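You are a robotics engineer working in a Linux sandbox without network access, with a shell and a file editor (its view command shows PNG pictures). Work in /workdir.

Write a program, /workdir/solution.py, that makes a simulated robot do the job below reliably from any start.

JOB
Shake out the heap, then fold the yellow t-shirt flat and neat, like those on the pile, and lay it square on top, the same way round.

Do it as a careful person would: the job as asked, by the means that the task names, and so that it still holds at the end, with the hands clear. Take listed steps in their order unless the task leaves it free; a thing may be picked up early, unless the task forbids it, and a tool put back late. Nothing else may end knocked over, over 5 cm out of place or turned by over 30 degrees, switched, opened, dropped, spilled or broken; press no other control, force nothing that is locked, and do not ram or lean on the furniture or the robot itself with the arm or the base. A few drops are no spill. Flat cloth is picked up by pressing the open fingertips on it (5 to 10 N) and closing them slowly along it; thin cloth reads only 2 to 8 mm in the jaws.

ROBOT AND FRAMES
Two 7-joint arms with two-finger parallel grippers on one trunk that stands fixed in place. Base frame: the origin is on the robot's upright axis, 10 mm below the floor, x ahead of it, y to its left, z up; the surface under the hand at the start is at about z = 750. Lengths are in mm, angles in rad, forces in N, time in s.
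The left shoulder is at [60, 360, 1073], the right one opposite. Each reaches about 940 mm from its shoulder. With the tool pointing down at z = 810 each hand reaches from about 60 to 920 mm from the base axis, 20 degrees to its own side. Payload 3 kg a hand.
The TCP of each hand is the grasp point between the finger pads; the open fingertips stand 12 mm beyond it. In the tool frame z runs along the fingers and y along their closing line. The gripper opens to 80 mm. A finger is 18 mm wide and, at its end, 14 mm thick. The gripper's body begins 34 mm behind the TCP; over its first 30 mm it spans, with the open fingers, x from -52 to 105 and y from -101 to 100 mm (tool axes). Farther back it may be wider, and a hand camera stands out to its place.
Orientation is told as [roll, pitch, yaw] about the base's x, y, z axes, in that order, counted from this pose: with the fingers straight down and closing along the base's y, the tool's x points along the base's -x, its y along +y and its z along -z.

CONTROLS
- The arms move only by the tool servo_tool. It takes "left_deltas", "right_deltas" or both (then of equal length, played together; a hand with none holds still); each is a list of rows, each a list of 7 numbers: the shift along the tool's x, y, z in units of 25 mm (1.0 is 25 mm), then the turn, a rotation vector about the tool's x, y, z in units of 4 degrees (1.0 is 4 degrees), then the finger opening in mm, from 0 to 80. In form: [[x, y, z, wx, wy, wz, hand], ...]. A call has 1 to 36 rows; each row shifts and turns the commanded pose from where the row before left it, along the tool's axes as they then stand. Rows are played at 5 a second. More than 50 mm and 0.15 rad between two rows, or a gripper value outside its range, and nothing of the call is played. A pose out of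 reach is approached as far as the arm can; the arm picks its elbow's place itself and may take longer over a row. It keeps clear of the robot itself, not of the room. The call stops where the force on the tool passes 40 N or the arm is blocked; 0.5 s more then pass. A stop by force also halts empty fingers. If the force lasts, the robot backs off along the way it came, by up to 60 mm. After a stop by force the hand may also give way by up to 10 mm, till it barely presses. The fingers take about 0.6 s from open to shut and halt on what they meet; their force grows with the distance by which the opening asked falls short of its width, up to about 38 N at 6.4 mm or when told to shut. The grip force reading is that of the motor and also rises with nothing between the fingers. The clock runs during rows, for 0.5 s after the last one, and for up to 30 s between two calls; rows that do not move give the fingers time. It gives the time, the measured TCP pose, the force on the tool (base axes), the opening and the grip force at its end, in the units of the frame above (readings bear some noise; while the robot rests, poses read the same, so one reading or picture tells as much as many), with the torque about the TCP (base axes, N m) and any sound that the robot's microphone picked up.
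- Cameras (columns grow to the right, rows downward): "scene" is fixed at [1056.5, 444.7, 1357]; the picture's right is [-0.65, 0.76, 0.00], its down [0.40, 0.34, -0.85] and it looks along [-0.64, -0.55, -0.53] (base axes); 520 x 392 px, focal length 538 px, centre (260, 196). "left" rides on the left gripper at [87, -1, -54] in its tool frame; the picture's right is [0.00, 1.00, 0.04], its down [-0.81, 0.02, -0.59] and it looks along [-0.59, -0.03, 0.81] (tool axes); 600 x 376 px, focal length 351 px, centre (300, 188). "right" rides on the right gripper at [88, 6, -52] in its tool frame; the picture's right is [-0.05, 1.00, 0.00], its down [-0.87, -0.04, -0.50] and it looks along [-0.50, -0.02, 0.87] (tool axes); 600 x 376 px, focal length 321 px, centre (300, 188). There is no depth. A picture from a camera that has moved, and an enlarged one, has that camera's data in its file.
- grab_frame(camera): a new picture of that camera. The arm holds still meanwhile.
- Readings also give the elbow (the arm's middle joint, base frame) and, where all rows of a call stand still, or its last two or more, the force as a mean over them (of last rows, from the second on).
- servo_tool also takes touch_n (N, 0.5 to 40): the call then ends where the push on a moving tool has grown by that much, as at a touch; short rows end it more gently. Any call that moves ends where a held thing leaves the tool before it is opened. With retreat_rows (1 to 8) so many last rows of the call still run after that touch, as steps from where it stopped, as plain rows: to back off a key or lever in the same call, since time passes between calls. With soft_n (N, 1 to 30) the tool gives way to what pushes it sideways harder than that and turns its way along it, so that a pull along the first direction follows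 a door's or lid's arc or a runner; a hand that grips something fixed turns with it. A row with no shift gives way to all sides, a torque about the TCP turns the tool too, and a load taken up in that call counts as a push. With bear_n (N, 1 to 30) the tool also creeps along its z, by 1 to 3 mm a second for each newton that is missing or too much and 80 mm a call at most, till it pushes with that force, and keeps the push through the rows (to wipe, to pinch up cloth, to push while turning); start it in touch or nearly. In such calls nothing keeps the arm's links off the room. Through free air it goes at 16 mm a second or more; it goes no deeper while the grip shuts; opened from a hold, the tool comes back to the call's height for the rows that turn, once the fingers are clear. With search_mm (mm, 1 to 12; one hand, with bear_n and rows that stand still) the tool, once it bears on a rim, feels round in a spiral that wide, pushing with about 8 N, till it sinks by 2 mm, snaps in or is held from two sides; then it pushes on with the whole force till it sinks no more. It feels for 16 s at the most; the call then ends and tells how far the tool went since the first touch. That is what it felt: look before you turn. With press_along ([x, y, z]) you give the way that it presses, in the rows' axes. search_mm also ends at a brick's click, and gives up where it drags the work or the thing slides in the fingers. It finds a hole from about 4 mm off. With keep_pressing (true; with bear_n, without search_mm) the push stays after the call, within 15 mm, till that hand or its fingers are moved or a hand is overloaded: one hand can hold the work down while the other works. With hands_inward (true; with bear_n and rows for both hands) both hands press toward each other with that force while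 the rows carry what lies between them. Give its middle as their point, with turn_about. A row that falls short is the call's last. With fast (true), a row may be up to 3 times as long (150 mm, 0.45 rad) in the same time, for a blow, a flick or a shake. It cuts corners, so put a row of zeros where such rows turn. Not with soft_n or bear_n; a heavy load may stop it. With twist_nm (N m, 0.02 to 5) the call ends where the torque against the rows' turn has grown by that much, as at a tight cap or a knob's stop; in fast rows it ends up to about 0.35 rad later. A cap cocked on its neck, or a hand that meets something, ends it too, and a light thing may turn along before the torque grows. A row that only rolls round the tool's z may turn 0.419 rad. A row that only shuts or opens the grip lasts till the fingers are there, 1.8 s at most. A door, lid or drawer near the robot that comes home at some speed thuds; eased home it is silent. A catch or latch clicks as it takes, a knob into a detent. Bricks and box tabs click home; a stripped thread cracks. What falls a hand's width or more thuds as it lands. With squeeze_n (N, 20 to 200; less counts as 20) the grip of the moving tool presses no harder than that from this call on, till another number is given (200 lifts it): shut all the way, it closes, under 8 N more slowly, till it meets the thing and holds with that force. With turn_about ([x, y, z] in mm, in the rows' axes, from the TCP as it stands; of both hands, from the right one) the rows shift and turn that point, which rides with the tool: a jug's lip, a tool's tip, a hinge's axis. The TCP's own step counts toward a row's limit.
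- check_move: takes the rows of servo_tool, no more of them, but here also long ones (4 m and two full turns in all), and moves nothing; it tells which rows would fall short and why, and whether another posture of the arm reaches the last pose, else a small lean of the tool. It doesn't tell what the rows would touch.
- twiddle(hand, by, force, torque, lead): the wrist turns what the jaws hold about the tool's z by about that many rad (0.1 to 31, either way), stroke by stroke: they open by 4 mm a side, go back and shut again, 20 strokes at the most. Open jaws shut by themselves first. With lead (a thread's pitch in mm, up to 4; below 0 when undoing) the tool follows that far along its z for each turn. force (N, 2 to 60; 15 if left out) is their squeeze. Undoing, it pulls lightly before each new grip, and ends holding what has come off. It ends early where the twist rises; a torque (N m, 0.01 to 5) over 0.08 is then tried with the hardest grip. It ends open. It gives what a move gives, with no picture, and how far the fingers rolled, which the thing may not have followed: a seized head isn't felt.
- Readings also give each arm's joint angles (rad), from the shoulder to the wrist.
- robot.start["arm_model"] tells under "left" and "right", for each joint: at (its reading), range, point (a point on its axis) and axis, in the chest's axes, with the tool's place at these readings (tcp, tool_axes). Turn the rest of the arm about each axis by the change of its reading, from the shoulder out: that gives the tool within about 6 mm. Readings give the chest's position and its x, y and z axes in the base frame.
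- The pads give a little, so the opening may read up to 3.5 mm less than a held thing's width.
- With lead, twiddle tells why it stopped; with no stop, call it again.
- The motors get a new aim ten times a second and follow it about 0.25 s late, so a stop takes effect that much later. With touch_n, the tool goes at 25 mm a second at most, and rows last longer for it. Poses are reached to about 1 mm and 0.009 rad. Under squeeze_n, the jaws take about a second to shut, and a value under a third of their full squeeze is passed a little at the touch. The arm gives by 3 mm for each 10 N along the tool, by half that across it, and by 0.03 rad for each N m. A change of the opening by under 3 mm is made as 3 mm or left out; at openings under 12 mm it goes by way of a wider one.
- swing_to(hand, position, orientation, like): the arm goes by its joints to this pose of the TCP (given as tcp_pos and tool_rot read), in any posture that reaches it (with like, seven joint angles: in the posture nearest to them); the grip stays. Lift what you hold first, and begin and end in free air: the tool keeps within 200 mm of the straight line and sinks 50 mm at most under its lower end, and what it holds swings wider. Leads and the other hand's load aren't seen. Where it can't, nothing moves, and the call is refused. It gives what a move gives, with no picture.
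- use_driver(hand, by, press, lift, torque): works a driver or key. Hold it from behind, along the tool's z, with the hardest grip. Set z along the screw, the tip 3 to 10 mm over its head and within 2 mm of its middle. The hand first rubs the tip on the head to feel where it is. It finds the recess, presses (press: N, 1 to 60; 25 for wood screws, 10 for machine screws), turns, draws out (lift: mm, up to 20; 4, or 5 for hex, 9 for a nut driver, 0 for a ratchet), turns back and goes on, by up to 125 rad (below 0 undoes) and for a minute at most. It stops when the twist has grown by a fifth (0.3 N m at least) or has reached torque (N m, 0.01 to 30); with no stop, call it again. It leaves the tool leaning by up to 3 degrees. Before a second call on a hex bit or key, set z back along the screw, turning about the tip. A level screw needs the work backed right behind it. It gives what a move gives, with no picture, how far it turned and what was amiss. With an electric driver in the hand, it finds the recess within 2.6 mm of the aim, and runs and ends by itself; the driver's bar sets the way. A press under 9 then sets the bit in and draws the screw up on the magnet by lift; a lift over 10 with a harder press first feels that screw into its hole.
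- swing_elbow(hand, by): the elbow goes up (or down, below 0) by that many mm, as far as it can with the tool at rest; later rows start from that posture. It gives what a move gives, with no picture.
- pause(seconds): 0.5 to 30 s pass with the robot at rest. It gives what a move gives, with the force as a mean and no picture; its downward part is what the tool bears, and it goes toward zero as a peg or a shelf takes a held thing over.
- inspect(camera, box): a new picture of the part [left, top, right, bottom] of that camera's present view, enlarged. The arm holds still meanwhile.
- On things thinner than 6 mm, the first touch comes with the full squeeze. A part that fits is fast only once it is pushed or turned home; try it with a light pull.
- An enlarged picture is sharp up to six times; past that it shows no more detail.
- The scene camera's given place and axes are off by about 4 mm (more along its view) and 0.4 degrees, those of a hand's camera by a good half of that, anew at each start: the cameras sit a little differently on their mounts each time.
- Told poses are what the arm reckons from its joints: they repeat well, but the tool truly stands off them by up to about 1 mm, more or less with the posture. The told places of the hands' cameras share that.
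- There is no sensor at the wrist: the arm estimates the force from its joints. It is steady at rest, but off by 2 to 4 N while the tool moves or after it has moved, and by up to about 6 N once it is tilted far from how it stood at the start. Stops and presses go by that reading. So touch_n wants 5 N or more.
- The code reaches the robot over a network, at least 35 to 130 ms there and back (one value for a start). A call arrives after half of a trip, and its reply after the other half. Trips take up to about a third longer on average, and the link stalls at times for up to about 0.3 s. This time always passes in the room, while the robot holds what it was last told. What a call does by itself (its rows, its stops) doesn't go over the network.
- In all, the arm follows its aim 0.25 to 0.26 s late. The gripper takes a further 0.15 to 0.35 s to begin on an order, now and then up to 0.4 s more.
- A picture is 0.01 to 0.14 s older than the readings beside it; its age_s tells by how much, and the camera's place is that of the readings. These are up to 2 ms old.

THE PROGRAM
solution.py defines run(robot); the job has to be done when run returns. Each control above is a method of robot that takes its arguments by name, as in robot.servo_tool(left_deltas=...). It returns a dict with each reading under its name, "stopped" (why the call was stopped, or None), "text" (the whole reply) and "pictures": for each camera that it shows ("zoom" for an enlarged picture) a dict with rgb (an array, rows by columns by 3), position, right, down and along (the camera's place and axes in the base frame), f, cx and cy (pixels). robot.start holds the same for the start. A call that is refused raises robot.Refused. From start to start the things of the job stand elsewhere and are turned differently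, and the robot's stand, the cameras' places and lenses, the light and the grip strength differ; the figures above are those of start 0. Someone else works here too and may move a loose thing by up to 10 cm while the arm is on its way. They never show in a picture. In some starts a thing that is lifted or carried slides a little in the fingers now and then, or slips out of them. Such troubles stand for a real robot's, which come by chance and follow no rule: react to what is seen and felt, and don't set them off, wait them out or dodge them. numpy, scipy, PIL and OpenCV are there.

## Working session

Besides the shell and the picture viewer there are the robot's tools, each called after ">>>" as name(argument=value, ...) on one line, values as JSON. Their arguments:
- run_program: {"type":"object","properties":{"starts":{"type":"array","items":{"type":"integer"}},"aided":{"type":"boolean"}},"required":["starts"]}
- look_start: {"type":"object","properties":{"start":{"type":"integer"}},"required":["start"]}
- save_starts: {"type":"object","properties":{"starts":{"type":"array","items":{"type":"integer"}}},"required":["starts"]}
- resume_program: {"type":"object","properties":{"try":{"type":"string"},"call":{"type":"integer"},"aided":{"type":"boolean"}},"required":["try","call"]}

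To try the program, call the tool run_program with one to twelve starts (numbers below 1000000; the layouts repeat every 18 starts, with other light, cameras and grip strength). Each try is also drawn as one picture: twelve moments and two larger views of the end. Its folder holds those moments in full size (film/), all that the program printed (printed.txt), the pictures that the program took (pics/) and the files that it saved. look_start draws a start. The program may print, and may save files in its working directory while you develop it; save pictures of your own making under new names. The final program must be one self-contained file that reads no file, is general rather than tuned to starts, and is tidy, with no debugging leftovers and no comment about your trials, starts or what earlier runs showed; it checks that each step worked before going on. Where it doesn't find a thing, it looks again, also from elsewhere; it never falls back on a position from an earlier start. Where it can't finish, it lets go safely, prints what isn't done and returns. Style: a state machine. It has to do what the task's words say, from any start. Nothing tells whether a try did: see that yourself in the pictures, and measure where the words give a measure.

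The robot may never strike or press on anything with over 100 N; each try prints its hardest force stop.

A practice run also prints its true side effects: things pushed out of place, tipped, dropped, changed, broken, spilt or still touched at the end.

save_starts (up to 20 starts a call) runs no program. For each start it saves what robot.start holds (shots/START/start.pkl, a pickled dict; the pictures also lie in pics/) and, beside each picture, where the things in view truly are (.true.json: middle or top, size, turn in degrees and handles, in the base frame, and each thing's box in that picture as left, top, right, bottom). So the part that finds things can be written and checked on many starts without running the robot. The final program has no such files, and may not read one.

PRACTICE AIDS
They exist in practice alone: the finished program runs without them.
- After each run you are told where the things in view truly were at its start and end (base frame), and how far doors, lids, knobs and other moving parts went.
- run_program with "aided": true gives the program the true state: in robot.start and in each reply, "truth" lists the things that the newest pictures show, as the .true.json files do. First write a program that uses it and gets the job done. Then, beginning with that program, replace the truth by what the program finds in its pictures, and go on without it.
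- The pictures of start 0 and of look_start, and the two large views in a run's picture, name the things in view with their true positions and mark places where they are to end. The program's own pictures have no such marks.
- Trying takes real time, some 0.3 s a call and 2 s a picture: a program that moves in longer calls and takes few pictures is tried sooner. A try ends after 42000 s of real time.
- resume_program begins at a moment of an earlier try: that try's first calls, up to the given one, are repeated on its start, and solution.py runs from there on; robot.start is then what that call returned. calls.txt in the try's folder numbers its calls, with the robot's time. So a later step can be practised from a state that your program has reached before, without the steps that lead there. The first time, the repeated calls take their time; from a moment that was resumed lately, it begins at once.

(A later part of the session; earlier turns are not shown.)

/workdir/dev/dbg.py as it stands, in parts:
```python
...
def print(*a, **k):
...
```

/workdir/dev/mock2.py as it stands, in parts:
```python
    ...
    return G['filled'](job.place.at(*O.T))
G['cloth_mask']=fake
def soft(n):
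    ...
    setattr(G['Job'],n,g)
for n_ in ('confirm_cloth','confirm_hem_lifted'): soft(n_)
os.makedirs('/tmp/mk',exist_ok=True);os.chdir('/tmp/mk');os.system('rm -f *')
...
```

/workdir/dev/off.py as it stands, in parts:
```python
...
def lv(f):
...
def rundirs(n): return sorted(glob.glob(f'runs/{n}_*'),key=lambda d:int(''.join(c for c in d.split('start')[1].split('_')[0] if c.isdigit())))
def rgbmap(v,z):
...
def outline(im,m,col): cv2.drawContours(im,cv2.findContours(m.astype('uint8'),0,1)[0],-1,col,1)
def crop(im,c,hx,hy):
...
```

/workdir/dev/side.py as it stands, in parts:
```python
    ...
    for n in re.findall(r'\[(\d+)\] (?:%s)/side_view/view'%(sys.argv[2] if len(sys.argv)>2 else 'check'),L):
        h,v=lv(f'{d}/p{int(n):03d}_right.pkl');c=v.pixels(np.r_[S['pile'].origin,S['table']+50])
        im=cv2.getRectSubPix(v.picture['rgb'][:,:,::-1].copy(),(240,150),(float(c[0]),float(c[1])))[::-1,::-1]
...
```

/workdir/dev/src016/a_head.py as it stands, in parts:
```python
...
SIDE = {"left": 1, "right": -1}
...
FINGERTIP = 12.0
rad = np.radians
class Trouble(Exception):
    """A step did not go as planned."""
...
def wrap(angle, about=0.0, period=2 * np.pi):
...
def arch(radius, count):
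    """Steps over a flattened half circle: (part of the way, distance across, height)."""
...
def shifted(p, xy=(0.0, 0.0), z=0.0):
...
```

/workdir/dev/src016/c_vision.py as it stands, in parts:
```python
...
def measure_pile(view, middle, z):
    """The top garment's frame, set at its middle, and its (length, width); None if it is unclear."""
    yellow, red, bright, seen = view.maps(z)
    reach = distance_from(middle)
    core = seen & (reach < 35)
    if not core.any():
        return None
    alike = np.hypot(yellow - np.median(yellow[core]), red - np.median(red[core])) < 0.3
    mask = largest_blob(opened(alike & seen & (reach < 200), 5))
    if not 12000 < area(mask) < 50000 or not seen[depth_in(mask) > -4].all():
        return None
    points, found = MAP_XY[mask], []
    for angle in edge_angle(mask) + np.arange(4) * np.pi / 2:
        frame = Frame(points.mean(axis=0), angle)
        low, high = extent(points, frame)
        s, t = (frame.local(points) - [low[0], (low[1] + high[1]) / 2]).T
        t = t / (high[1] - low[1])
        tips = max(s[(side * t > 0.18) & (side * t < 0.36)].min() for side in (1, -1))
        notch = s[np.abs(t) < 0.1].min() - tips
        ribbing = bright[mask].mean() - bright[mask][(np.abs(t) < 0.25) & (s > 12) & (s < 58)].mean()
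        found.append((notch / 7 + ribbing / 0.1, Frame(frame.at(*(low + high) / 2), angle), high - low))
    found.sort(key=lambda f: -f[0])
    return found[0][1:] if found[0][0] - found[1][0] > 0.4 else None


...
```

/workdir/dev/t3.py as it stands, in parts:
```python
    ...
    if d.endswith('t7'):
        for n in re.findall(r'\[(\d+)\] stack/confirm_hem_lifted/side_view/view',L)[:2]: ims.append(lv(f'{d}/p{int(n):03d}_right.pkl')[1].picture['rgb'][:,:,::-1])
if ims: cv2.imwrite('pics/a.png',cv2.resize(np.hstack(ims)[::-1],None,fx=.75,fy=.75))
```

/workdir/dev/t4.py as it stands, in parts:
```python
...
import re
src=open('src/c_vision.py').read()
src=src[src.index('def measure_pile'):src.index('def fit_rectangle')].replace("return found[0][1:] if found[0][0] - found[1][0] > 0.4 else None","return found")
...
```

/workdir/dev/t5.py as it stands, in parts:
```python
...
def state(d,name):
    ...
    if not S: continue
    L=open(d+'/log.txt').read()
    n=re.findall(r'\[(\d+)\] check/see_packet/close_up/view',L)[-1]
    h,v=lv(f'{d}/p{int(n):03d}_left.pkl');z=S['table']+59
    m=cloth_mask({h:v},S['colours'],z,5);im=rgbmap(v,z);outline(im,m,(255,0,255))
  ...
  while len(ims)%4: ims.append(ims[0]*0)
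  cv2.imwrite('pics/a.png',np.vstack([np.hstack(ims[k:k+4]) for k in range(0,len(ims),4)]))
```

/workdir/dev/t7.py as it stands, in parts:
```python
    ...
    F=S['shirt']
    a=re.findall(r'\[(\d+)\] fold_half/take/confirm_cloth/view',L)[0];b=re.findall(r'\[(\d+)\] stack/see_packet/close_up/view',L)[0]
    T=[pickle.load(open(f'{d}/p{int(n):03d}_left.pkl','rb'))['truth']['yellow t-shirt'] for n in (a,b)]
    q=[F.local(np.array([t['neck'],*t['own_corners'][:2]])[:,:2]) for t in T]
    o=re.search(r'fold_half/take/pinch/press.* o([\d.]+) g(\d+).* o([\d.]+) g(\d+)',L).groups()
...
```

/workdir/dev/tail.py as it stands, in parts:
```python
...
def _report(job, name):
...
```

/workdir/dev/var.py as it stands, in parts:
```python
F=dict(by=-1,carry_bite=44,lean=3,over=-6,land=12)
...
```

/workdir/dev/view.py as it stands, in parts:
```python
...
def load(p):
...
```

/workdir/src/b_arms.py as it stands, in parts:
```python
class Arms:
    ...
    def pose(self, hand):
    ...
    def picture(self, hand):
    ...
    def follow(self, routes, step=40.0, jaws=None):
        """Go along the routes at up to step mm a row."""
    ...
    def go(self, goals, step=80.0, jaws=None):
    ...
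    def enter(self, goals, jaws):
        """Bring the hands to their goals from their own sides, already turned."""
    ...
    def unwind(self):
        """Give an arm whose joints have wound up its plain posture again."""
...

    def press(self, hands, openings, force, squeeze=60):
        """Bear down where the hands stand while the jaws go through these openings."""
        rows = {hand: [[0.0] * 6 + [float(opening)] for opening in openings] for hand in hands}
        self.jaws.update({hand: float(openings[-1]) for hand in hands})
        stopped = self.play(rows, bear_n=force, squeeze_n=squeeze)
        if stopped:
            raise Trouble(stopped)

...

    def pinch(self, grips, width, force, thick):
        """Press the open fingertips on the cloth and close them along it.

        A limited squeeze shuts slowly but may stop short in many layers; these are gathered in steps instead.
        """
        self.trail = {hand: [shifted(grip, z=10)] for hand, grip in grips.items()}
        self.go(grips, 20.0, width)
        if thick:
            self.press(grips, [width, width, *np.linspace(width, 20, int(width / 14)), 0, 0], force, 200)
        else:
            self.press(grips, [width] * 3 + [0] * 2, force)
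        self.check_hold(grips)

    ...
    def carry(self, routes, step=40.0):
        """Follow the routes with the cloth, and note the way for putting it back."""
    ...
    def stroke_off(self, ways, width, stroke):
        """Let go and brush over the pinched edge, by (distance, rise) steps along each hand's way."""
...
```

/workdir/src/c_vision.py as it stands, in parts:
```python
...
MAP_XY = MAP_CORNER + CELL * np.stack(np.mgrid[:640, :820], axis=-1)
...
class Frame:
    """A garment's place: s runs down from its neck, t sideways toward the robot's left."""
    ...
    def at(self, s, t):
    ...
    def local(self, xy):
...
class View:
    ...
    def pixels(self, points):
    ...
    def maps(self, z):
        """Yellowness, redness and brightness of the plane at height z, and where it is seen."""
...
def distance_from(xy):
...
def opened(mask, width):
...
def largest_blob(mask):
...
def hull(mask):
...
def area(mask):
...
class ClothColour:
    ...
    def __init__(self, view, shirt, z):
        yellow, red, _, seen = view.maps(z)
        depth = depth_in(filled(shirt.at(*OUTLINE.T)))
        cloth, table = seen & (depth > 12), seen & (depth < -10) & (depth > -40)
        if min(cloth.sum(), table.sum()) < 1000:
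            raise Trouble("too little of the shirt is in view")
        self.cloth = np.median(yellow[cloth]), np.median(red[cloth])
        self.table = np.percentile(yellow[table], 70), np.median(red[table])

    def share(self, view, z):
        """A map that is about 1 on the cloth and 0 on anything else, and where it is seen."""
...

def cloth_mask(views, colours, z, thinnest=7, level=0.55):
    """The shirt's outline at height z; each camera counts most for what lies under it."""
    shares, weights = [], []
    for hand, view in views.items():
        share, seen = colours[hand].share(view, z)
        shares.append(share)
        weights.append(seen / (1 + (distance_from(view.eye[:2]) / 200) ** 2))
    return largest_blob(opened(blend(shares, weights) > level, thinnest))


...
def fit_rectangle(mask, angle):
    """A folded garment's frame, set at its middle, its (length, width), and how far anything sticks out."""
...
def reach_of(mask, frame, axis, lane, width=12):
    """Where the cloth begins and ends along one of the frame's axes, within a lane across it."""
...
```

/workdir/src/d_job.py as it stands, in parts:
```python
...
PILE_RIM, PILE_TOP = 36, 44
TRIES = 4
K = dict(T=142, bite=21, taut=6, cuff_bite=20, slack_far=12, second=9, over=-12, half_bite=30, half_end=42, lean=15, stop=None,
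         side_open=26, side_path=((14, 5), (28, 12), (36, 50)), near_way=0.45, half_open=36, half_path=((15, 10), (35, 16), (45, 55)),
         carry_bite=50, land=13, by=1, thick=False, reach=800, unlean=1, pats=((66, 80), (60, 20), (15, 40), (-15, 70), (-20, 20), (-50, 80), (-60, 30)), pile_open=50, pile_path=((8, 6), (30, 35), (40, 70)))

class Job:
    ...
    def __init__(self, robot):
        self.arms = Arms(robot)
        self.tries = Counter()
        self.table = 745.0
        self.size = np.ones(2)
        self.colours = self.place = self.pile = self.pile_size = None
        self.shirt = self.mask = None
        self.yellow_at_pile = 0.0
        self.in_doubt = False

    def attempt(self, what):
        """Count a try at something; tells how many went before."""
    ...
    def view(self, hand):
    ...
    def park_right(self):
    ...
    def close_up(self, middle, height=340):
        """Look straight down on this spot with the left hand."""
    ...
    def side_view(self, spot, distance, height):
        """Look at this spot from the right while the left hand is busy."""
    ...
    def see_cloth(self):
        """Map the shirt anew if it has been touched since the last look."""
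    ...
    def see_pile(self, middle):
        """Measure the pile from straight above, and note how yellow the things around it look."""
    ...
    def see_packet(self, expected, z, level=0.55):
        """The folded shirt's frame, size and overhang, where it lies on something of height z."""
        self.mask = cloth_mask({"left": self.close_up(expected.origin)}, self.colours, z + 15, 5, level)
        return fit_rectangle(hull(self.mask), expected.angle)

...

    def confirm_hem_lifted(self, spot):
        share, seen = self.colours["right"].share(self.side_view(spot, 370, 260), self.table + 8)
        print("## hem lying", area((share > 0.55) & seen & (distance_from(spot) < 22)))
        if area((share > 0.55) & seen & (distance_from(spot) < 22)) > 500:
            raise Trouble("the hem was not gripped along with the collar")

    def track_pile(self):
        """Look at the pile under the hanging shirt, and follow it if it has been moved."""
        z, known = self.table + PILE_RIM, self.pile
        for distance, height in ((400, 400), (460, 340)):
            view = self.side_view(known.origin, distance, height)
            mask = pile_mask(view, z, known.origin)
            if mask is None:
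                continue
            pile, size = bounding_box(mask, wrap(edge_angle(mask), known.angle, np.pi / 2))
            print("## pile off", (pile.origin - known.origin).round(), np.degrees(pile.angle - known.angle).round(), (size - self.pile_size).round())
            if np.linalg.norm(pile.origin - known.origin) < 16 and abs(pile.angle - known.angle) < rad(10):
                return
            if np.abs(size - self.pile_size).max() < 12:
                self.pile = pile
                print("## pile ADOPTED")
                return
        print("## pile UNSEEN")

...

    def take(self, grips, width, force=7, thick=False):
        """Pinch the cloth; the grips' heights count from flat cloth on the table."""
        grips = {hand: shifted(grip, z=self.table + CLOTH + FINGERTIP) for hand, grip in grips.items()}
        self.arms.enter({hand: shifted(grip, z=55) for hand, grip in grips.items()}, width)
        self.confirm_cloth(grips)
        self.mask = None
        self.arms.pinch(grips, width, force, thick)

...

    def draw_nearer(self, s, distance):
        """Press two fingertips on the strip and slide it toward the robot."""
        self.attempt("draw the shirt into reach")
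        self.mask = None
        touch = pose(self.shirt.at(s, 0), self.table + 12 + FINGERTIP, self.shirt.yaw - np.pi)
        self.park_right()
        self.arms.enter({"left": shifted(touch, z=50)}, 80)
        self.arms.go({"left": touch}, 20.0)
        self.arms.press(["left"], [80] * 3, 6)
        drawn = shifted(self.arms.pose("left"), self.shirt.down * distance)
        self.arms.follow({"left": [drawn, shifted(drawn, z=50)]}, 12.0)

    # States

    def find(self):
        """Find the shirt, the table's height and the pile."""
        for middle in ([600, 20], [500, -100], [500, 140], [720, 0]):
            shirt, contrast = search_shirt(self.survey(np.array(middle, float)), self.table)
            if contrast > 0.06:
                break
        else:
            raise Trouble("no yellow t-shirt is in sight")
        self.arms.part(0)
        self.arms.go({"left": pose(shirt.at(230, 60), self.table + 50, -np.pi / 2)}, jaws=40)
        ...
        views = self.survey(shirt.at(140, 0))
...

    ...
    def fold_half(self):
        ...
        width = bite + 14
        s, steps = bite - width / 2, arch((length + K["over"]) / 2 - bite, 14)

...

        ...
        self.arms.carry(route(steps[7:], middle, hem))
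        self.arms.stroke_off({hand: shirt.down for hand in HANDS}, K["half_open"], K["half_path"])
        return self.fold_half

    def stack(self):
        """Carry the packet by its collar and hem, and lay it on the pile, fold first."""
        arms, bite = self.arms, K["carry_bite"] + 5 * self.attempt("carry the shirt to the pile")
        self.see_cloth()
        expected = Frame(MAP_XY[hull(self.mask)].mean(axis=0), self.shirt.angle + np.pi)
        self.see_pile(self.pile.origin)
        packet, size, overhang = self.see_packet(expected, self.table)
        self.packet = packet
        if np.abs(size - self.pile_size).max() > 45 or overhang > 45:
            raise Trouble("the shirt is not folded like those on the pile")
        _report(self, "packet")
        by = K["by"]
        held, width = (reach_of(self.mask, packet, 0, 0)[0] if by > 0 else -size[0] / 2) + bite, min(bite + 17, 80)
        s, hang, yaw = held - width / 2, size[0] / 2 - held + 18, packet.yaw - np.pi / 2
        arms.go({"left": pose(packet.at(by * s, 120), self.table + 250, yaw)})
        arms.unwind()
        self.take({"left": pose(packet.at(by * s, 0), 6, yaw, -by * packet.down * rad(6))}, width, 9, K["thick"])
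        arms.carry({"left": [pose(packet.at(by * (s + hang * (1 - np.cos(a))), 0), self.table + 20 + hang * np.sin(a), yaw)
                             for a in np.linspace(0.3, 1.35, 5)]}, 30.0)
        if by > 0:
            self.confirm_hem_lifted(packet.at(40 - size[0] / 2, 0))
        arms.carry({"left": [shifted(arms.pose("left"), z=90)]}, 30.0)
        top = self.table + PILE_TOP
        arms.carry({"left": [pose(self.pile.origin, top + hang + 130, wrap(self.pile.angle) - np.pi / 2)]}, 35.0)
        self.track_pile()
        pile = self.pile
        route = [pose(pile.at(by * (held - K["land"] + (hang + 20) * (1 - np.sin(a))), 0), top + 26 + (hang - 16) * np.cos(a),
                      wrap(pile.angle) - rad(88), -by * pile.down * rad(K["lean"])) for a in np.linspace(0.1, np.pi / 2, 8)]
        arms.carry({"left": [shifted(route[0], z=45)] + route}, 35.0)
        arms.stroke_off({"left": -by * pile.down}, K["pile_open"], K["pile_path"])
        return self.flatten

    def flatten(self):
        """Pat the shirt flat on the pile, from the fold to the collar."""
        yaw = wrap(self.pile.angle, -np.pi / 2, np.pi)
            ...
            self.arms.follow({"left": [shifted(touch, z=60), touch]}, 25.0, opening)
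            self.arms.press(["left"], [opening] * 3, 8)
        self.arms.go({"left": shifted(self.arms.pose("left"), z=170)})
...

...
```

View /workdir/pics/sheet.png

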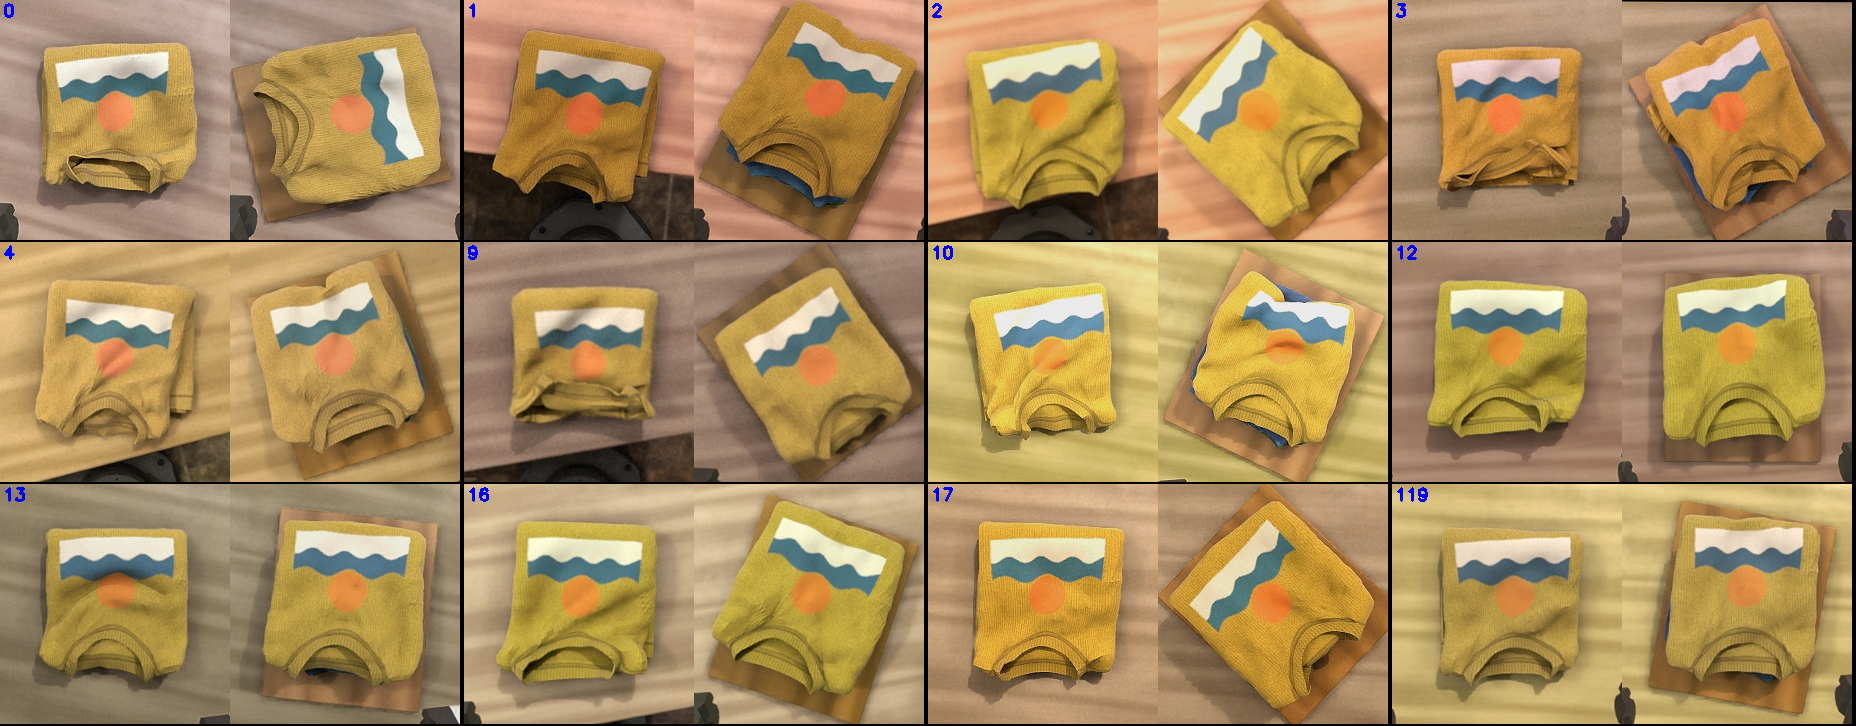

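```bash
cd /workdir && cat > dev/hem.py <<'EOF'
from t5 import *
ims=[]
for k in sys.argv[1:]:
    r,s=k.split('_');d=f'runs/{r}_start{s}';L=open(d+'/log.txt').read();S=state(d,'check') or state(d,'stack')
    n=re.findall(r'\[(\d+)\] stack/confirm_hem_lifted/side_view/view',L)[0]
    h,v=lv(f'{d}/p{int(n):03d}_right.pkl');F=S['packet'];im=v.picture['rgb'][:,:,::-1].copy()
    im=np.clip(im*(235/np.percentile(im.max(-1),97)),0,255).astype('uint8')
    for s_ in (-80,-40,0,40,80):
        px=v.pixels(np.c_[F.at(np.array([s_,s_]),np.array([-80,80.])),[S['table']]*2]);cv2.polylines(im,[px.astype('int32')],False,(255,0,0),1)
    c=v.pixels(np.r_[F.origin,S['table']+60])
    im=cv2.getRectSubPix(im,(220,200),(float(c[0]),float(c[1])))[::-1,::-1]
    im=cv2.resize(im,None,fx=1.3,fy=1.3,interpolation=cv2.INTER_CUBIC);cv2.putText(im,k,(3,16),0,.55,(255,0,0),2);ims.append(im)
    T=v.picture['truth']['yellow t-shirt'];print(k,[np.r_[F.local(np.array(p[:2])),p[2]-S['table']].round().astype(int).tolist() for p in T['own_corners'][:2]],re.findall(r'stack/take/pinch/press.*?(\d+)\] (Fz\S+ o\S+ g\S+)',L),round(S['table']))
while len(ims)%6: ims.append(ims[0]*0)
cv2.imwrite('pics/a.png',np.vstack([np.hstack(ims[k:k+6]) for k in range(0,len(ims),6)]))
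EOF
python3 dev/hem.py 018_3 017_17 017_9 018_0 018_13 018_17; grep -h "draw_nearer/press\|draw_nearer  \|^## fold_half\|^## fold_right" runs/018_start1/log.txt runs/018_start2/log.txt | sed 's/ q[-0-9.,]*//g; s/ r[0-9]* / /; s/edges.*//' | cut -c1-100; python3 - <<'EOF'
import pickle,glob
for s in (1,2):
  for f in sorted(glob.glob(f'/workdir/runs/018_start{s}/p*left.pkl')):
    p=pickle.load(open(f,'rb'))
    if p['tag'].startswith(('fold_half/see','fold_right/see')): y=p['truth']['yellow t-shirt'];print(s,y['neck'],y['own_corners'][:2])
EOF
```

```text
018_3 [[3, -12, 122], [-2, 11, 112]] [('751', 'Fz8 o5.9 g21')] 732
017_17 [[14, -16, 126], [9, 18, 122]] [('759', 'Fz10 o7.5 g26')] 739
017_9 [[37, -12, 138], [-14, 1, 61]] [('753', 'Fz8 o8.2 g12')] 735
018_0 [[34, -20, 147], [-2, 9, 105]] [('768', 'Fz9 o3.8 g38')] 750
018_13 [[16, -17, 134], [30, 19, 140]] [('760', 'Fz10 o8.4 g32')] 740
018_17 [[38, -20, 147], [36, 27, 137]] [('758', 'Fz10 o6.2 g31')] 739
## fold_right t=93.2 table 734.5 F [779, 3] 171.1 
[60] fold_half/draw_nearer  t=99.1 | l [528, 30, 761] Fz0 o80.0 g0 
[61] fold_half/draw_nearer/press  t=100.2 | l [528, 30, 754] Fz0 o80.0 g0 
[62] fold_half/draw_nearer  t=102.0 | l [518, 32, 804] Fz-0 o80.0 g0 
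[69] fold_half/draw_nearer  t=113.0 | l [526, 30, 758] Fz2 o80.0 g0 
[70] fold_half/draw_nearer/press  t=114.2 | l [526, 30, 755] Fz1 o80.0 g0 
[71] fold_half/draw_nearer  t=115.9 | l [515, 31, 804] Fz-1 o80.0 g0 
[78] fold_half/draw_nearer  t=126.5 | l [528, 31, 760] Fz1 o80.0 g0 
[79] fold_half/draw_nearer/press  t=127.6 | l [528, 31, 756] Fz1 o80.0 g0 
[80] fold_half/draw_nearer  t=129.4 | l [517, 33, 806] Fz1 o80.0 g0 
[87] fold_half/draw_nearer  t=139.4 | l [528, 30, 760] Fz-0 o80.0 g0 
[88] fold_half/draw_nearer/press  t=140.6 | l [528, 30, 753] Fz2 o80.0 g0 
[89] fold_half/draw_nearer  t=142.4 | l [517, 32, 803] Fz0 o80.0 g0 
## fold_half t=168.9 table 734.5 F [761, 2] 173.0 | neck [324, 15, 0] own [[299, -27, 8], [297, 26, 
## fold_right t=86.0 table 748.0 F [792, 50] 185.3 
[61] fold_half/draw_nearer  t=92.6 | l [539, 10, 771] Fz1 o79.5 g0 
[62] fold_half/draw_nearer/press  t=93.7 | l [539, 10, 765] Fz4 o79.5 g0 
[63] fold_half/draw_nearer  t=95.4 | l [527, 9, 814] Fz-2 o79.5 g0 
## fold_half t=122.9 table 748.0 F [781, 31] 184.7 | neck [323, -7, 16] own [[306, -27, 16], [306, 3
1 [772.0, -5.0, 735.0] [[452.0, 10.0, 744.0], [458.0, 62.0, 750.0]]
1 [772.0, -5.0, 735.0] [[451.0, 10.0, 745.0], [458.0, 62.0, 750.0]]
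1 [772.0, -5.0, 735.0] [[451.0, 10.0, 745.0], [458.0, 62.0, 750.0]]
1 [772.0, -5.0, 735.0] [[451.0, 10.0, 745.0], [458.0, 62.0, 750.0]]
1 [764.0, -4.0, 735.0] [[441.0, 12.0, 742.0], [449.0, 64.0, 750.0]]
1 [442.0, 56.0, 735.0] [[461.0, 11.0, 743.0], [470.0, 63.0, 743.0]]
2 [793.0, 33.0, 751.0] [[472.0, -25.0, 772.0], [467.0, 34.0, 761.0]]
2 [783.0, 33.0, 751.0] [[462.0, -24.0, 773.0], [455.0, 32.0, 760.0]]
2 [460.0, -2.0, 764.0] [[479.0, -21.0, 764.0], [474.0, 37.0, 758.0]]
```

View /workdir/pics/a.png

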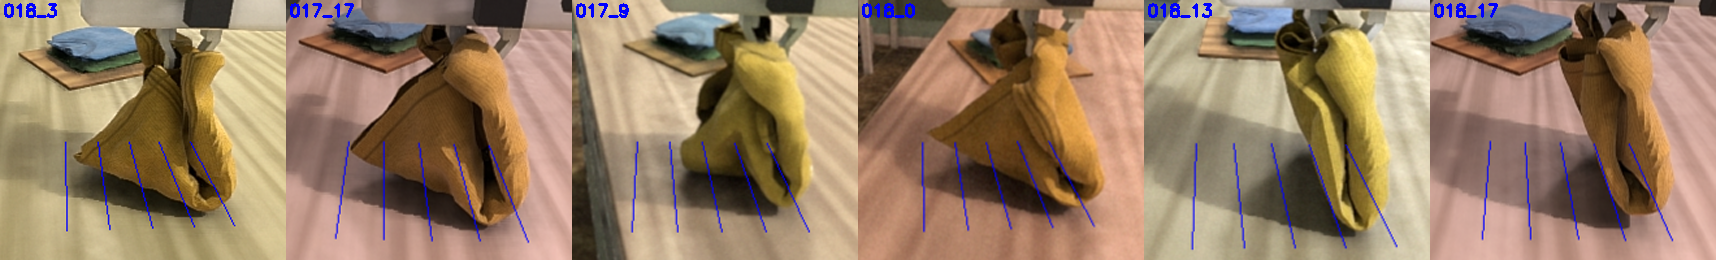

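```bash
cd /workdir && cat > dev/t9.py <<'EOF'
from t5 import *
for r in sys.argv[1:]:
  out=[]
  for d in rundirs(r):
    L=open(d+'/log.txt').read();S=state(d,'check')
    if not S: continue
    for n in re.findall(r'\[(\d+)\] stack/confirm_hem_lifted/side_view/view',L):
        h,v=lv(f'{d}/p{int(n):03d}_right.pkl');F=S['packet'];hp=np.array(v.picture['readings']['left_tcp_pos'])
        sh,seen=S['colours']['right'].share(v,S['table']+45)
        out.append(d.split('start')[1]+':'+'/'.join('%d'%(100*(sh[seen&(distance_from(hp[:2]-F.down*b)<20)]>.55).mean()) for b in (50,65,80,130)))
  print(r,' '.join(out))
EOF
python3 dev/t9.py 015 017 018; cat > dev/t10.py <<'EOF'
from t5 import *
for d in rundirs(sys.argv[1]):
    L=open(d+'/log.txt').read();S=state(d,'stack');F=S['shirt']
    ns=re.findall(r'\[(\d+)\] fold_half/view',L)[-2:]
    V=dict(lv(glob.glob(f'{d}/p{int(n):03d}_*.pkl')[0]) for n in ns)
    T=V['left'].picture['truth']['yellow t-shirt'];q=F.local(np.array(T['own_corners'])[:2,:2]);hs=q[:,0].mean()
    sh=[S['colours'][h].share(v,S['table']+5) for h,v in V.items()]
    m=largest_blob(opened(np.minimum(*[a*b for a,b in sh])>.55,7))
    C=F.local(np.array(T['corners'])[:,:2]);C=C[C[:,0]>hs-25]
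    print(d[5:],reach_of(m,F,1,hs-27,30).round(),reach_of(m,F,1,hs-27,30).mean().round(),'true',np.sort(C[:,1]).round(),q[:,1].mean().round())
EOF
python3 dev/t10.py 018; grep -h "flatten/press" runs/018_start{13,4}/log.txt | sed 's/.*, \([0-9]*\)\] \(Fz[-0-9]*\).*/\1 \2/' | tr '\n' ';'
```

```text
015 2:100/100/99/0 3:100/87/68/0 4:0/0/0/0 5:0/0/0/0 6:100/96/53/0 8:90/87/90/0 15:0/0/0/0 101:47/29/4/0 119:0/0/0/0 137:0/2/2/0
017 0:0/0/0/0 3:0/0/0/0 9:88/51/13/0 10:0/0/0/0 11:100/100/100/0 12:0/0/0/0 13:78/67/49/0 14:95/96/78/0 16:0/0/0/0 17:100/93/69/0 119:0/0/0/0
018 0:86/95/71/0 2:2/0/0/0 3:100/100/75/0 9:0/0/0/0 13:0/0/0/0 17:0/0/0/0
018_start0 [-81.  72.] -4.0 true [-74.  77.] 2.0
018_start1 [-72.  76.] 2.0 true [-73.  70.] 1.0
018_start2 [-73.  78.] 3.0 true [-68.  77.] 1.0
018_start3 [-74.  53.] -11.0 true [-72.  72.] -1.0
018_start4 [-71.  68.] -2.0 true [-82.  66.] -4.0
018_start9 [-73.  80.] 4.0 true [-75.  78.] 1.0
018_start10 [-68.  15.] -26.0 true [-66.  60.] 7.0
018_start12 [-62.  44.] -9.0 true [-65.  79.] -1.0
018_start13 [-71.  58.] -6.0 true [-67.  75.] -0.0
018_start16 [-73.  57.] -8.0 true [-73.  74.] -3.0
018_start17 [-70.  75.] 3.0 true [-65.  82.] 2.0
018_start119 [-72.   9.] -31.0 true [-68.  72.] -0.0
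800 Fz1;798 Fz0;800 Fz2;801 Fz3;799 Fz4;802 Fz2;800 Fz2;801 Fz2;801 Fz3;801 Fz3;801 Fz3;801 Fz2;799 Fz3;801 Fz2;
```

```bash
cd /workdir && cat > dev/t11.py <<'EOF'
from t5 import *
ims=[]
for r in sys.argv[1:]:
  for d in rundirs(r):
    L=open(d+'/log.txt').read();S=state(d,'check')
    if not S: continue
    n=re.findall(r'\[(\d+)\] stack/see_packet/close_up/view',L)[-1]
    h,v=lv(f'{d}/p{int(n):03d}_left.pkl');z=S['table']+15;F=S['packet'];C=S['colours']['left']
    y,rd,b,seen=v.maps(z);sh,_=C.share(v,z)
    m0=cloth_mask({h:v},S['colours'],z,5)
    loc=F.local(MAP_XY)
    raw=(y-C.table[0])/(C.cloth[0]-C.table[0])
    tab=(loc[...,0]>105)&(loc[...,0]<135)&(abs(loc[...,1])<90)
    pr=(loc[...,0]>20)&(loc[...,0]<65)&(abs(loc[...,1])<40)&(sh<.2);wh=pr&(b>np.percentile(b[pr],75))
    m1=largest_blob(opened(sh>.55,3))
    T=v.picture['truth']['yellow t-shirt'];tc=np.sort(F.local(np.array(T['corners'])[:,:2])[:,0])[2:]
    o=[]
    for m in (m0,m1):
        R,sz,ov=fit_rectangle(hull(m),F.angle);o.append('%d %d'%(F.local(R.origin)[0]+sz[0]/2-tc.mean(),ov))
    print(d[5:].replace('start',''),o,'table %.2f..%.2f white %.2f'%(*np.percentile(raw[tab],[2,98]),np.median(raw[wh])),end=' | ')
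    if d.endswith(('018_start10','018_start12')):
        im=rgbmap(v,z);outline(im,m0,(255,0,255));ims+=[crop(im,F.origin,130,130),crop(np.dstack([(sh*255).astype('uint8')]*3),F.origin,130,130)]
cv2.imwrite('pics/a.png',cv2.resize(np.hstack(ims)[::-1],None,fx=1.7,fy=1.7))
EOF
python3 dev/t11.py 016 017 018
```

```text
016_1 ['6 7', '6 7'] table -0.12..-0.01 white -0.32 | 016_2 ['0 9', '0 9'] table -0.18..-0.01 white -0.57 | 016_3 ['1 4', '1 4'] table -0.15..0.00 white -0.43 | 016_4 ['0 7', '0 7'] table -0.63..-0.05 white -2.65 | 016_5 ['8 3', '8 3'] table -0.09..0.01 white -0.25 | 016_6 ['-5 7', '-5 7'] table -0.19..-0.02 white -0.48 | 016_7 ['2 6', '2 6'] table -0.20..-0.03 white -0.54 | 016_8 ['4 2', '4 2'] table -0.09..-0.02 white -0.19 | 016_15 ['-1 5', '-1 5'] table -0.12..0.01 white -0.29 | 016_101 ['-1 4', '-1 4'] table -0.40..-0.00 white -1.14 | 016_137 ['5 6', '5 6'] table -0.10..-0.00 white -0.17 | 017_0 ['4 1', '4 1'] table -0.14..0.01 white -0.24 | 017_3 ['1 3', '1 3'] table -0.14..0.00 white -0.42 | 017_9 ['7 4', '7 4'] table -0.08..-0.00 white -0.19 | 017_10 ['2 4', '2 4'] table -0.46..0.03 white -1.22 | 017_11 ['0 9', '0 9'] table -0.21..-0.01 white -0.56 | 017_12 ['0 2', '0 2'] table -0.12..-0.01 white -0.26 | 017_13 ['7 13', '7 13'] table -0.15..0.02 white -0.31 | 017_14 ['10 2', '10 2'] table -0.22..0.02 white -0.53 | 017_16 ['2 7', '2 7'] table -0.08..0.01 white -0.22 | 017_17 ['7 2', '7 2'] table -0.11..-0.00 white -0.25 | 017_119 ['0 2', '0 2'] table -0.43..0.01 white -1.34 | 018_0 ['3 6', '3 6'] table -0.14..0.01 white -0.21 | 018_1 ['4 4', '4 4'] table -0.11..-0.04 white -0.32 | 018_2 ['-1 4', '-1 4'] table -0.23..-0.01 white -0.62 | 018_3 ['3 3', '3 3'] table -0.16..-0.00 white -0.37 | 018_4 ['0 4', '0 4'] table -0.63..-0.03 white -2.66 | 018_9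 ['7 1', '7 1'] table -0.09..-0.00 white -0.19 | 018_10 ['-26 20', '-26 20'] table -0.45..0.02 white -1.35 | 018_12 ['0 7', '0 7'] table -0.11..-0.01 white -0.22 | 018_13 ['4 3', '4 3'] table -0.14..0.03 white -0.34 | 018_16 ['0 9', '0 9'] table -0.08..0.00 white -0.22 | 018_17 ['2 3', '2 3'] table -0.10..-0.01 white -0.22 | 018_119 ['0 3', '0 3'] table -0.42..0.00 white -1.40 | 
```

View /workdir/pics/a.png

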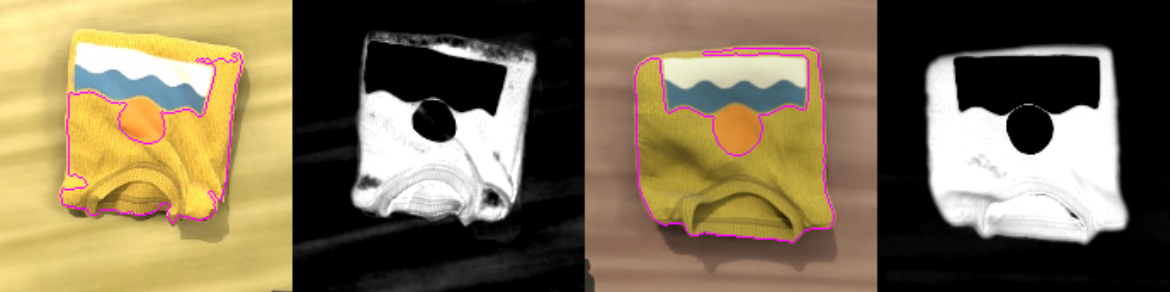

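```bash
cd /workdir && python3 - <<'EOF'
p='src/c_vision.py';s=open(p).read()
s=s.replace('''        yellow, red, _, seen = view.maps(z)
        share = np.clip((yellow - self.table[0]) / (self.cloth[0] - self.table[0]), 0, 1)
        tint = np.abs(red - self.table[1] - share * (self.cloth[1] - self.table[1]))
        return''','''        yellow, red, bright, seen = view.maps(z)
        share = np.clip((yellow - self.table[0]) / (self.cloth[0] - self.table[0]), 0, 1)
        tint = red - self.table[1] - share * (self.cloth[1] - self.table[1])
        red_clipped = bright + red / 2 > np.log(250)
        tint = np.where(red_clipped, tint, np.abs(tint))
        return''')
open(p,'w').write(s)
EOF
python3 dev/t11.py 018 | tr '|' '\n' | cut -c1-32 | tr '\n' '|'
```

```text
018_0 ['3 6', '3 6'] table -0.14| 018_1 ['4 4', '4 4'] table -0.1| 018_2 ['0 4', '0 4'] table -0.2| 018_3 ['3 3', '3 3'] table -0.1| 018_4 ['0 4', '0 4'] table -0.6| 018_9 ['7 1', '7 1'] table -0.0| 018_10 ['0 2', '0 2'] table -0.| 018_12 ['0 7', '0 7'] table -0.| 018_13 ['4 3', '4 3'] table -0.| 018_16 ['0 9', '0 9'] table -0.| 018_17 ['2 3', '2 3'] table -0.| 018_119 ['0 3', '0 3'] table -0| |
```

View /workdir/pics/a.png

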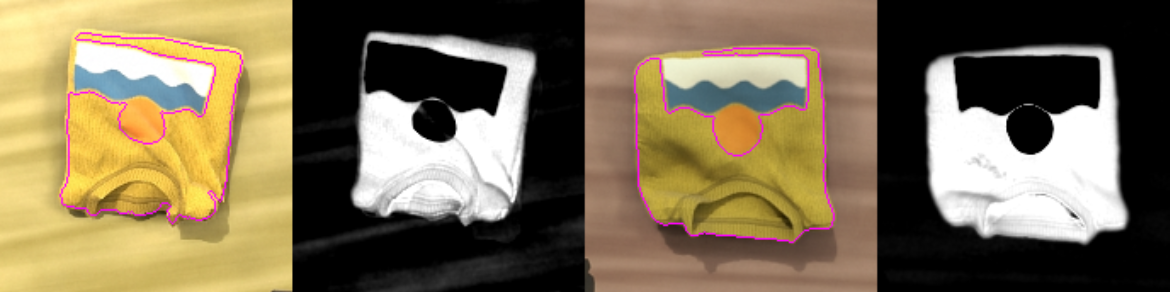

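```bash
cd /workdir && mkdir -p dev/src018 && cp src/*.py dev/src018/ && python3 - <<'EOF'
p='src/c_vision.py';s=open(p).read()
s=s.replace('def cloth_mask(views, colours, z, thinnest=7, level=0.55):','def cloth_mask(views, colours, z):').replace('''> level, thinnest))
''','''> 0.55, 7))


def packet_mask(view, colour, z, level):
    """The folded shirt's outline, joined up across the print on its chest."""
    share, seen = colour.share(view, z)
    return largest_blob(~opened(~opened(seen & (share > level), 5), 55))
''')
open(p,'w').write(s)

p='src/b_arms.py';s=open(p).read()
s=s.replace('''    def press(self, hands, openings, force, squeeze=60):
        """Bear down where the hands stand while the jaws go through these openings."""
        rows = {hand: [[0.0] * 6 + [float(opening)] for opening in openings] for hand in hands}
''','''    def press(self, hands, openings, force, squeeze=60, sink=0.0):
        """Bear down while the jaws go through these openings; the hands sink by that part of each closing step."""
        steps = -np.diff(openings, prepend=openings[0]) * (np.array(openings) > 0)
        rows = {hand: [[0.0, 0.0, float(sink * step / 25), 0.0, 0.0, 0.0, float(opening)]
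                       for opening, step in zip(openings, steps)] for hand in hands}
''').replace('def pinch(self, grips, width, force, thick):','def pinch(self, grips, width, force, thick, sink):').replace('force, 200)','force, 200, sink)')
open(p,'w').write(s)

p='src/d_job.py';s=open(p).read()
s=s.replace('force=7, thick=False):','force=7, thick=False, sink=0.0):').replace('force, thick)','force, thick, sink)')
s=s.replace('''cloth_mask({"left": self.close_up(expected.origin)}, self.colours, z + 15, 5, level)''','''packet_mask(self.close_up(expected.origin), self.colours["left"], z + 15, level)''')
a=s.index('    def confirm_hem_lifted');b=s.index('    def track_pile')
s=s[:a]+'''    def hem_dangles(self, packet):
        """Whether a layer trails behind the packet that the left hand has raised."""
        behind = self.arms.pose("left")[:2] - 58 * packet.down
        share, seen = self.colours["right"].share(self.side_view(behind, 370, 260), self.table + 45)
        print("## hem", area((share > 0.55) & seen & (distance_from(behind) < 20)))
        return area((share > 0.55) & seen & (distance_from(behind) < 20)) > 400

'''+s[b:]
a=s.index('    def draw_nearer');b=s.index('    # States')
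s=s[:a]+'''    def draw_nearer(self, s, distance):
        """Press two fingertips on the strip and slide it toward the robot."""
        self.attempt("draw the shirt into reach")
        self.mask = None
        touch = pose(self.shirt.at(s, 0), self.table + 7 + FINGERTIP, self.shirt.yaw - np.pi)
        self.park_right()
        self.arms.enter({"left": shifted(touch, z=50)}, 80)
        self.arms.go({"left": touch}, 20.0)
        self.arms.press(["left"], [80] * 5, 7)
        drawn = shifted(self.arms.pose("left"), self.shirt.down * distance)
        self.arms.follow({"left": [drawn, drawn, shifted(drawn, z=50)]}, 12.0)

'''+s[b:]
a=s.index('        s, steps = bite');b=s.index('        self.arms.stroke_off({hand: shirt.down')
s=s[:a]+'''        s, grips, routes = bite - width / 2, {}, {}
        for hand, side in SIDE.items():
            yaw, out = shirt.yaw - side * np.pi / 2, side * shirt.left * rad(23.5)
            grips[hand] = pose(shirt.at(s, middle + side * 58), 4.5, yaw, out - shirt.down * rad(3))
            routes[hand] = [pose(shirt.at(s + across, middle * (1 - part) + 2 * part + side * 57.5),
                                 self.table + 20 + up + (K["half_end"] - 20) * part, yaw, out)
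                            for part, across, up in arch((length + K["over"]) / 2 - bite, 14)]
        self.take(grips, width, thick=True)
        self.arms.carry(routes)
'''+s[b:]
a=s.index('    def stack');b=s.index('    def flatten')
s=s[:a]+'''    def stack(self):
        """Carry the packet by its collar and hem, and lay it on the pile, fold first."""
        arms, again = self.arms, self.attempt("carry the shirt to the pile")
        self.see_cloth()
        expected = Frame(MAP_XY[hull(self.mask)].mean(axis=0), self.shirt.angle + np.pi)
        self.see_pile(self.pile.origin)
        packet, size, overhang = self.see_packet(expected, self.table)
        self.packet = packet
        if np.abs(size - self.pile_size).max() > 45 or overhang > 45:
            raise Trouble("the shirt is not folded like those on the pile")
        _report(self, "packet")
        free = K["free"] * self.size[0] - 5 * again
        held, hang, yaw = size[0] / 2 - free, free + 18, packet.yaw - np.pi / 2
        width = np.clip(held - reach_of(self.mask, packet, 0, 0)[0] + 14, 64, 80)
        s = held - width / 2
        arms.go({"left": pose(packet.at(s, 120), self.table + 250, yaw)})
        arms.unwind()
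        self.take({"left": pose(packet.at(s, 0), 6, yaw, -packet.down * rad(K["tilt"]))}, width, 9, True, K["sink"])
        arms.carry({"left": [pose(packet.at(s + hang * (1 - np.cos(a)), 0), self.table + 20 + hang * np.sin(a), yaw)
                             for a in np.linspace(0.3, 1.35, 5)]}, 30.0)
        if self.hem_dangles(packet) and again < 2:
            raise Trouble("the hem was not gripped along with the collar")
        arms.carry({"left": [shifted(arms.pose("left"), z=90)]}, 30.0)
        top = self.table + PILE_TOP
        arms.carry({"left": [pose(self.pile.origin, top + hang + 140, wrap(self.pile.angle) - np.pi / 2)]}, 35.0)
        self.track_pile()
        pile, last = self.pile, self.pile_size[0] / 2 - hang
        route = [pose(pile.at(last + (hang + 20) * (1 - np.sin(a)), 0), top + 26 + (hang - 16) * np.cos(a),
                      wrap(pile.angle) - rad(89), -pile.down * rad(15)) for a in np.linspace(0.1, np.pi / 2, 8)]
        arms.carry({"left": [shifted(route[0], z=45)] + route}, 35.0)
        arms.stroke_off({"left": -pile.down}, K["pile_open"], K["pile_path"])
        return self.flatten

'''+s[b:]
s=s.replace('carry_bite=50, land=13, by=1, thick=False, reach=800, unlean=1,','free=95, tilt=7, sink=0.0, reach=802,').replace('over=-12','over=-8').replace('[opening] * 3, 8)','[opening] * 4, 8)')
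open(p,'w').write(s)
EOF
sed -i "s/for n_ in ('confirm_cloth','confirm_hem_lifted'): soft(n_)/soft('confirm_cloth')/" dev/mock2.py
sed -i "s/confirm_hem_lifted/hem_dangles/" dev/hem.py dev/t9.py
cat > dev/var.py <<'EOF'
A=dict(tilt=10,sink=0.08);P=dict(pile_open=40,pile_path=((12,2),(35,12),(48,60)))
VARIANTS={"all":dict(),
3:dict(), 4:dict(A), 9:dict(A), 10:dict(P), 0:dict(), 11:dict(A,**P),
14:dict(P), 8:dict(A,**P), 6:dict(), 7:dict(A), 1:dict(P), 101:dict(A,**P)}
EOF
dev/build.sh && python3 dev/mock2.py 0 | tail -12
```

```text
1053 solution.py
## stack t=79.7 table 750.0 F [626, 383] 283.3 
!! TROUBLE stack the shirt is not where it should be
## stack t=88.8 table 750.0 F [626, 383] 283.4 
!! TROUBLE stack the shirt is not where it should be
## stack t=97.9 table 750.0 F [626, 383] 283.4 
!! TROUBLE stack the shirt is not where it should be
## stack t=107.0 table 750.0 F [626, 383] 283.4 
TROUBLE stack the shirt is not where it should be
TROUBLE stack the shirt is not where it should be
TROUBLE stack the shirt is not where it should be
TROUBLE stack the shirt is not where it should be
wall 3
```

```bash
cd /workdir && sed -i "s/^G\['cloth_mask'\]=fake/G['cloth_mask']=fake;G['packet_mask']=fake/" dev/mock2.py && python3 dev/mock2.py 0 | tail -8; cat > dev/t12.py <<'EOF'
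from t5 import *
for r in sys.argv[1:]:
  for d in rundirs(r):
    L=open(d+'/log.txt').read();S=state(d,'check')
    if not S: continue
    o=[]
    for st,dz,F,lev in (('stack',15,S['packet'],.55),('check',56,S['pile'],np.clip(S['yellow_at_pile']+.06,.55,.7))):
        n=re.findall(r'\[(\d+)\] %s/see_packet/close_up/view'%st,L)
        if not n: continue
        h,v=lv(f'{d}/p{int(n[-1]):03d}_left.pkl');m=packet_mask(v,S['colours']['left'],S['table']+dz,lev)
        R,sz,ov=fit_rectangle(hull(m),F.angle);o.append('%s %s %d fill %.2f'%(F.local(R.origin).round().astype(int),sz.round().astype(int),ov,area(m)/np.prod(cv2.minAreaRect(MAP_XY[m].astype('f'))[1])))
    print(d[5:].replace('start',''),' | '.join(o))
EOF
python3 dev/t12.py 018
```

```text
## confirm [(881, 0.0), (2783, 0.02)]
## hem 1264.5
## pile UNSEEN
## stack t=149.4 table 750.0 F [626, 383] 283.4 
## check t=185.4 table 750.0 F [626, 383] 283.4 rect [0, 0] 0.2 size [170, 156] over 0 
TROUBLE stack the hem was not gripped along with the collar
TROUBLE stack the hem was not gripped along with the collar
wall 3
018_0 [0 0] [157 168] 6 fill 0.92 | [4 0] [185 165] 4 fill 0.90
018_1 [0 0] [177 162] 4 fill 0.88 | [13 -2] [189 163] 18 fill 0.73
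018_2 [0 0] [172 167] 4 fill 0.70 | [2 3] [178 163] 6 fill 0.87
018_3 [0 0] [153 155] 3 fill 0.93 | [ 6 -2] [173 147] 9 fill 0.84
018_4 [0 0] [170 165] 4 fill 0.90 | [7 4] [178 163] 6 fill 0.80
018_9 [0 0] [147 158] 1 fill 0.93 | [-10   0] [181 160] 3 fill 0.93
018_10 [13  0] [160 147] 2 fill 0.90 | [ 0 -3] [150 147] 4 fill 0.73
018_12 [0 0] [163 167] 7 fill 0.89 | [ 3 -4] [175 165] 3 fill 0.90
018_13 [0 0] [161 158] 3 fill 0.91 | [3 0] [166 159] 5 fill 0.89
018_16 [0 0] [171 163] 9 fill 0.87 | [4 2] [181 161] 3 fill 0.90
018_17 [0 0] [169 157] 3 fill 0.94 | [-2 -2] [175 162] 2 fill 0.91
018_119 [0 0] [164 152] 3 fill 0.72 | [ 4 -5] [168 152] 4 fill 0.89
```

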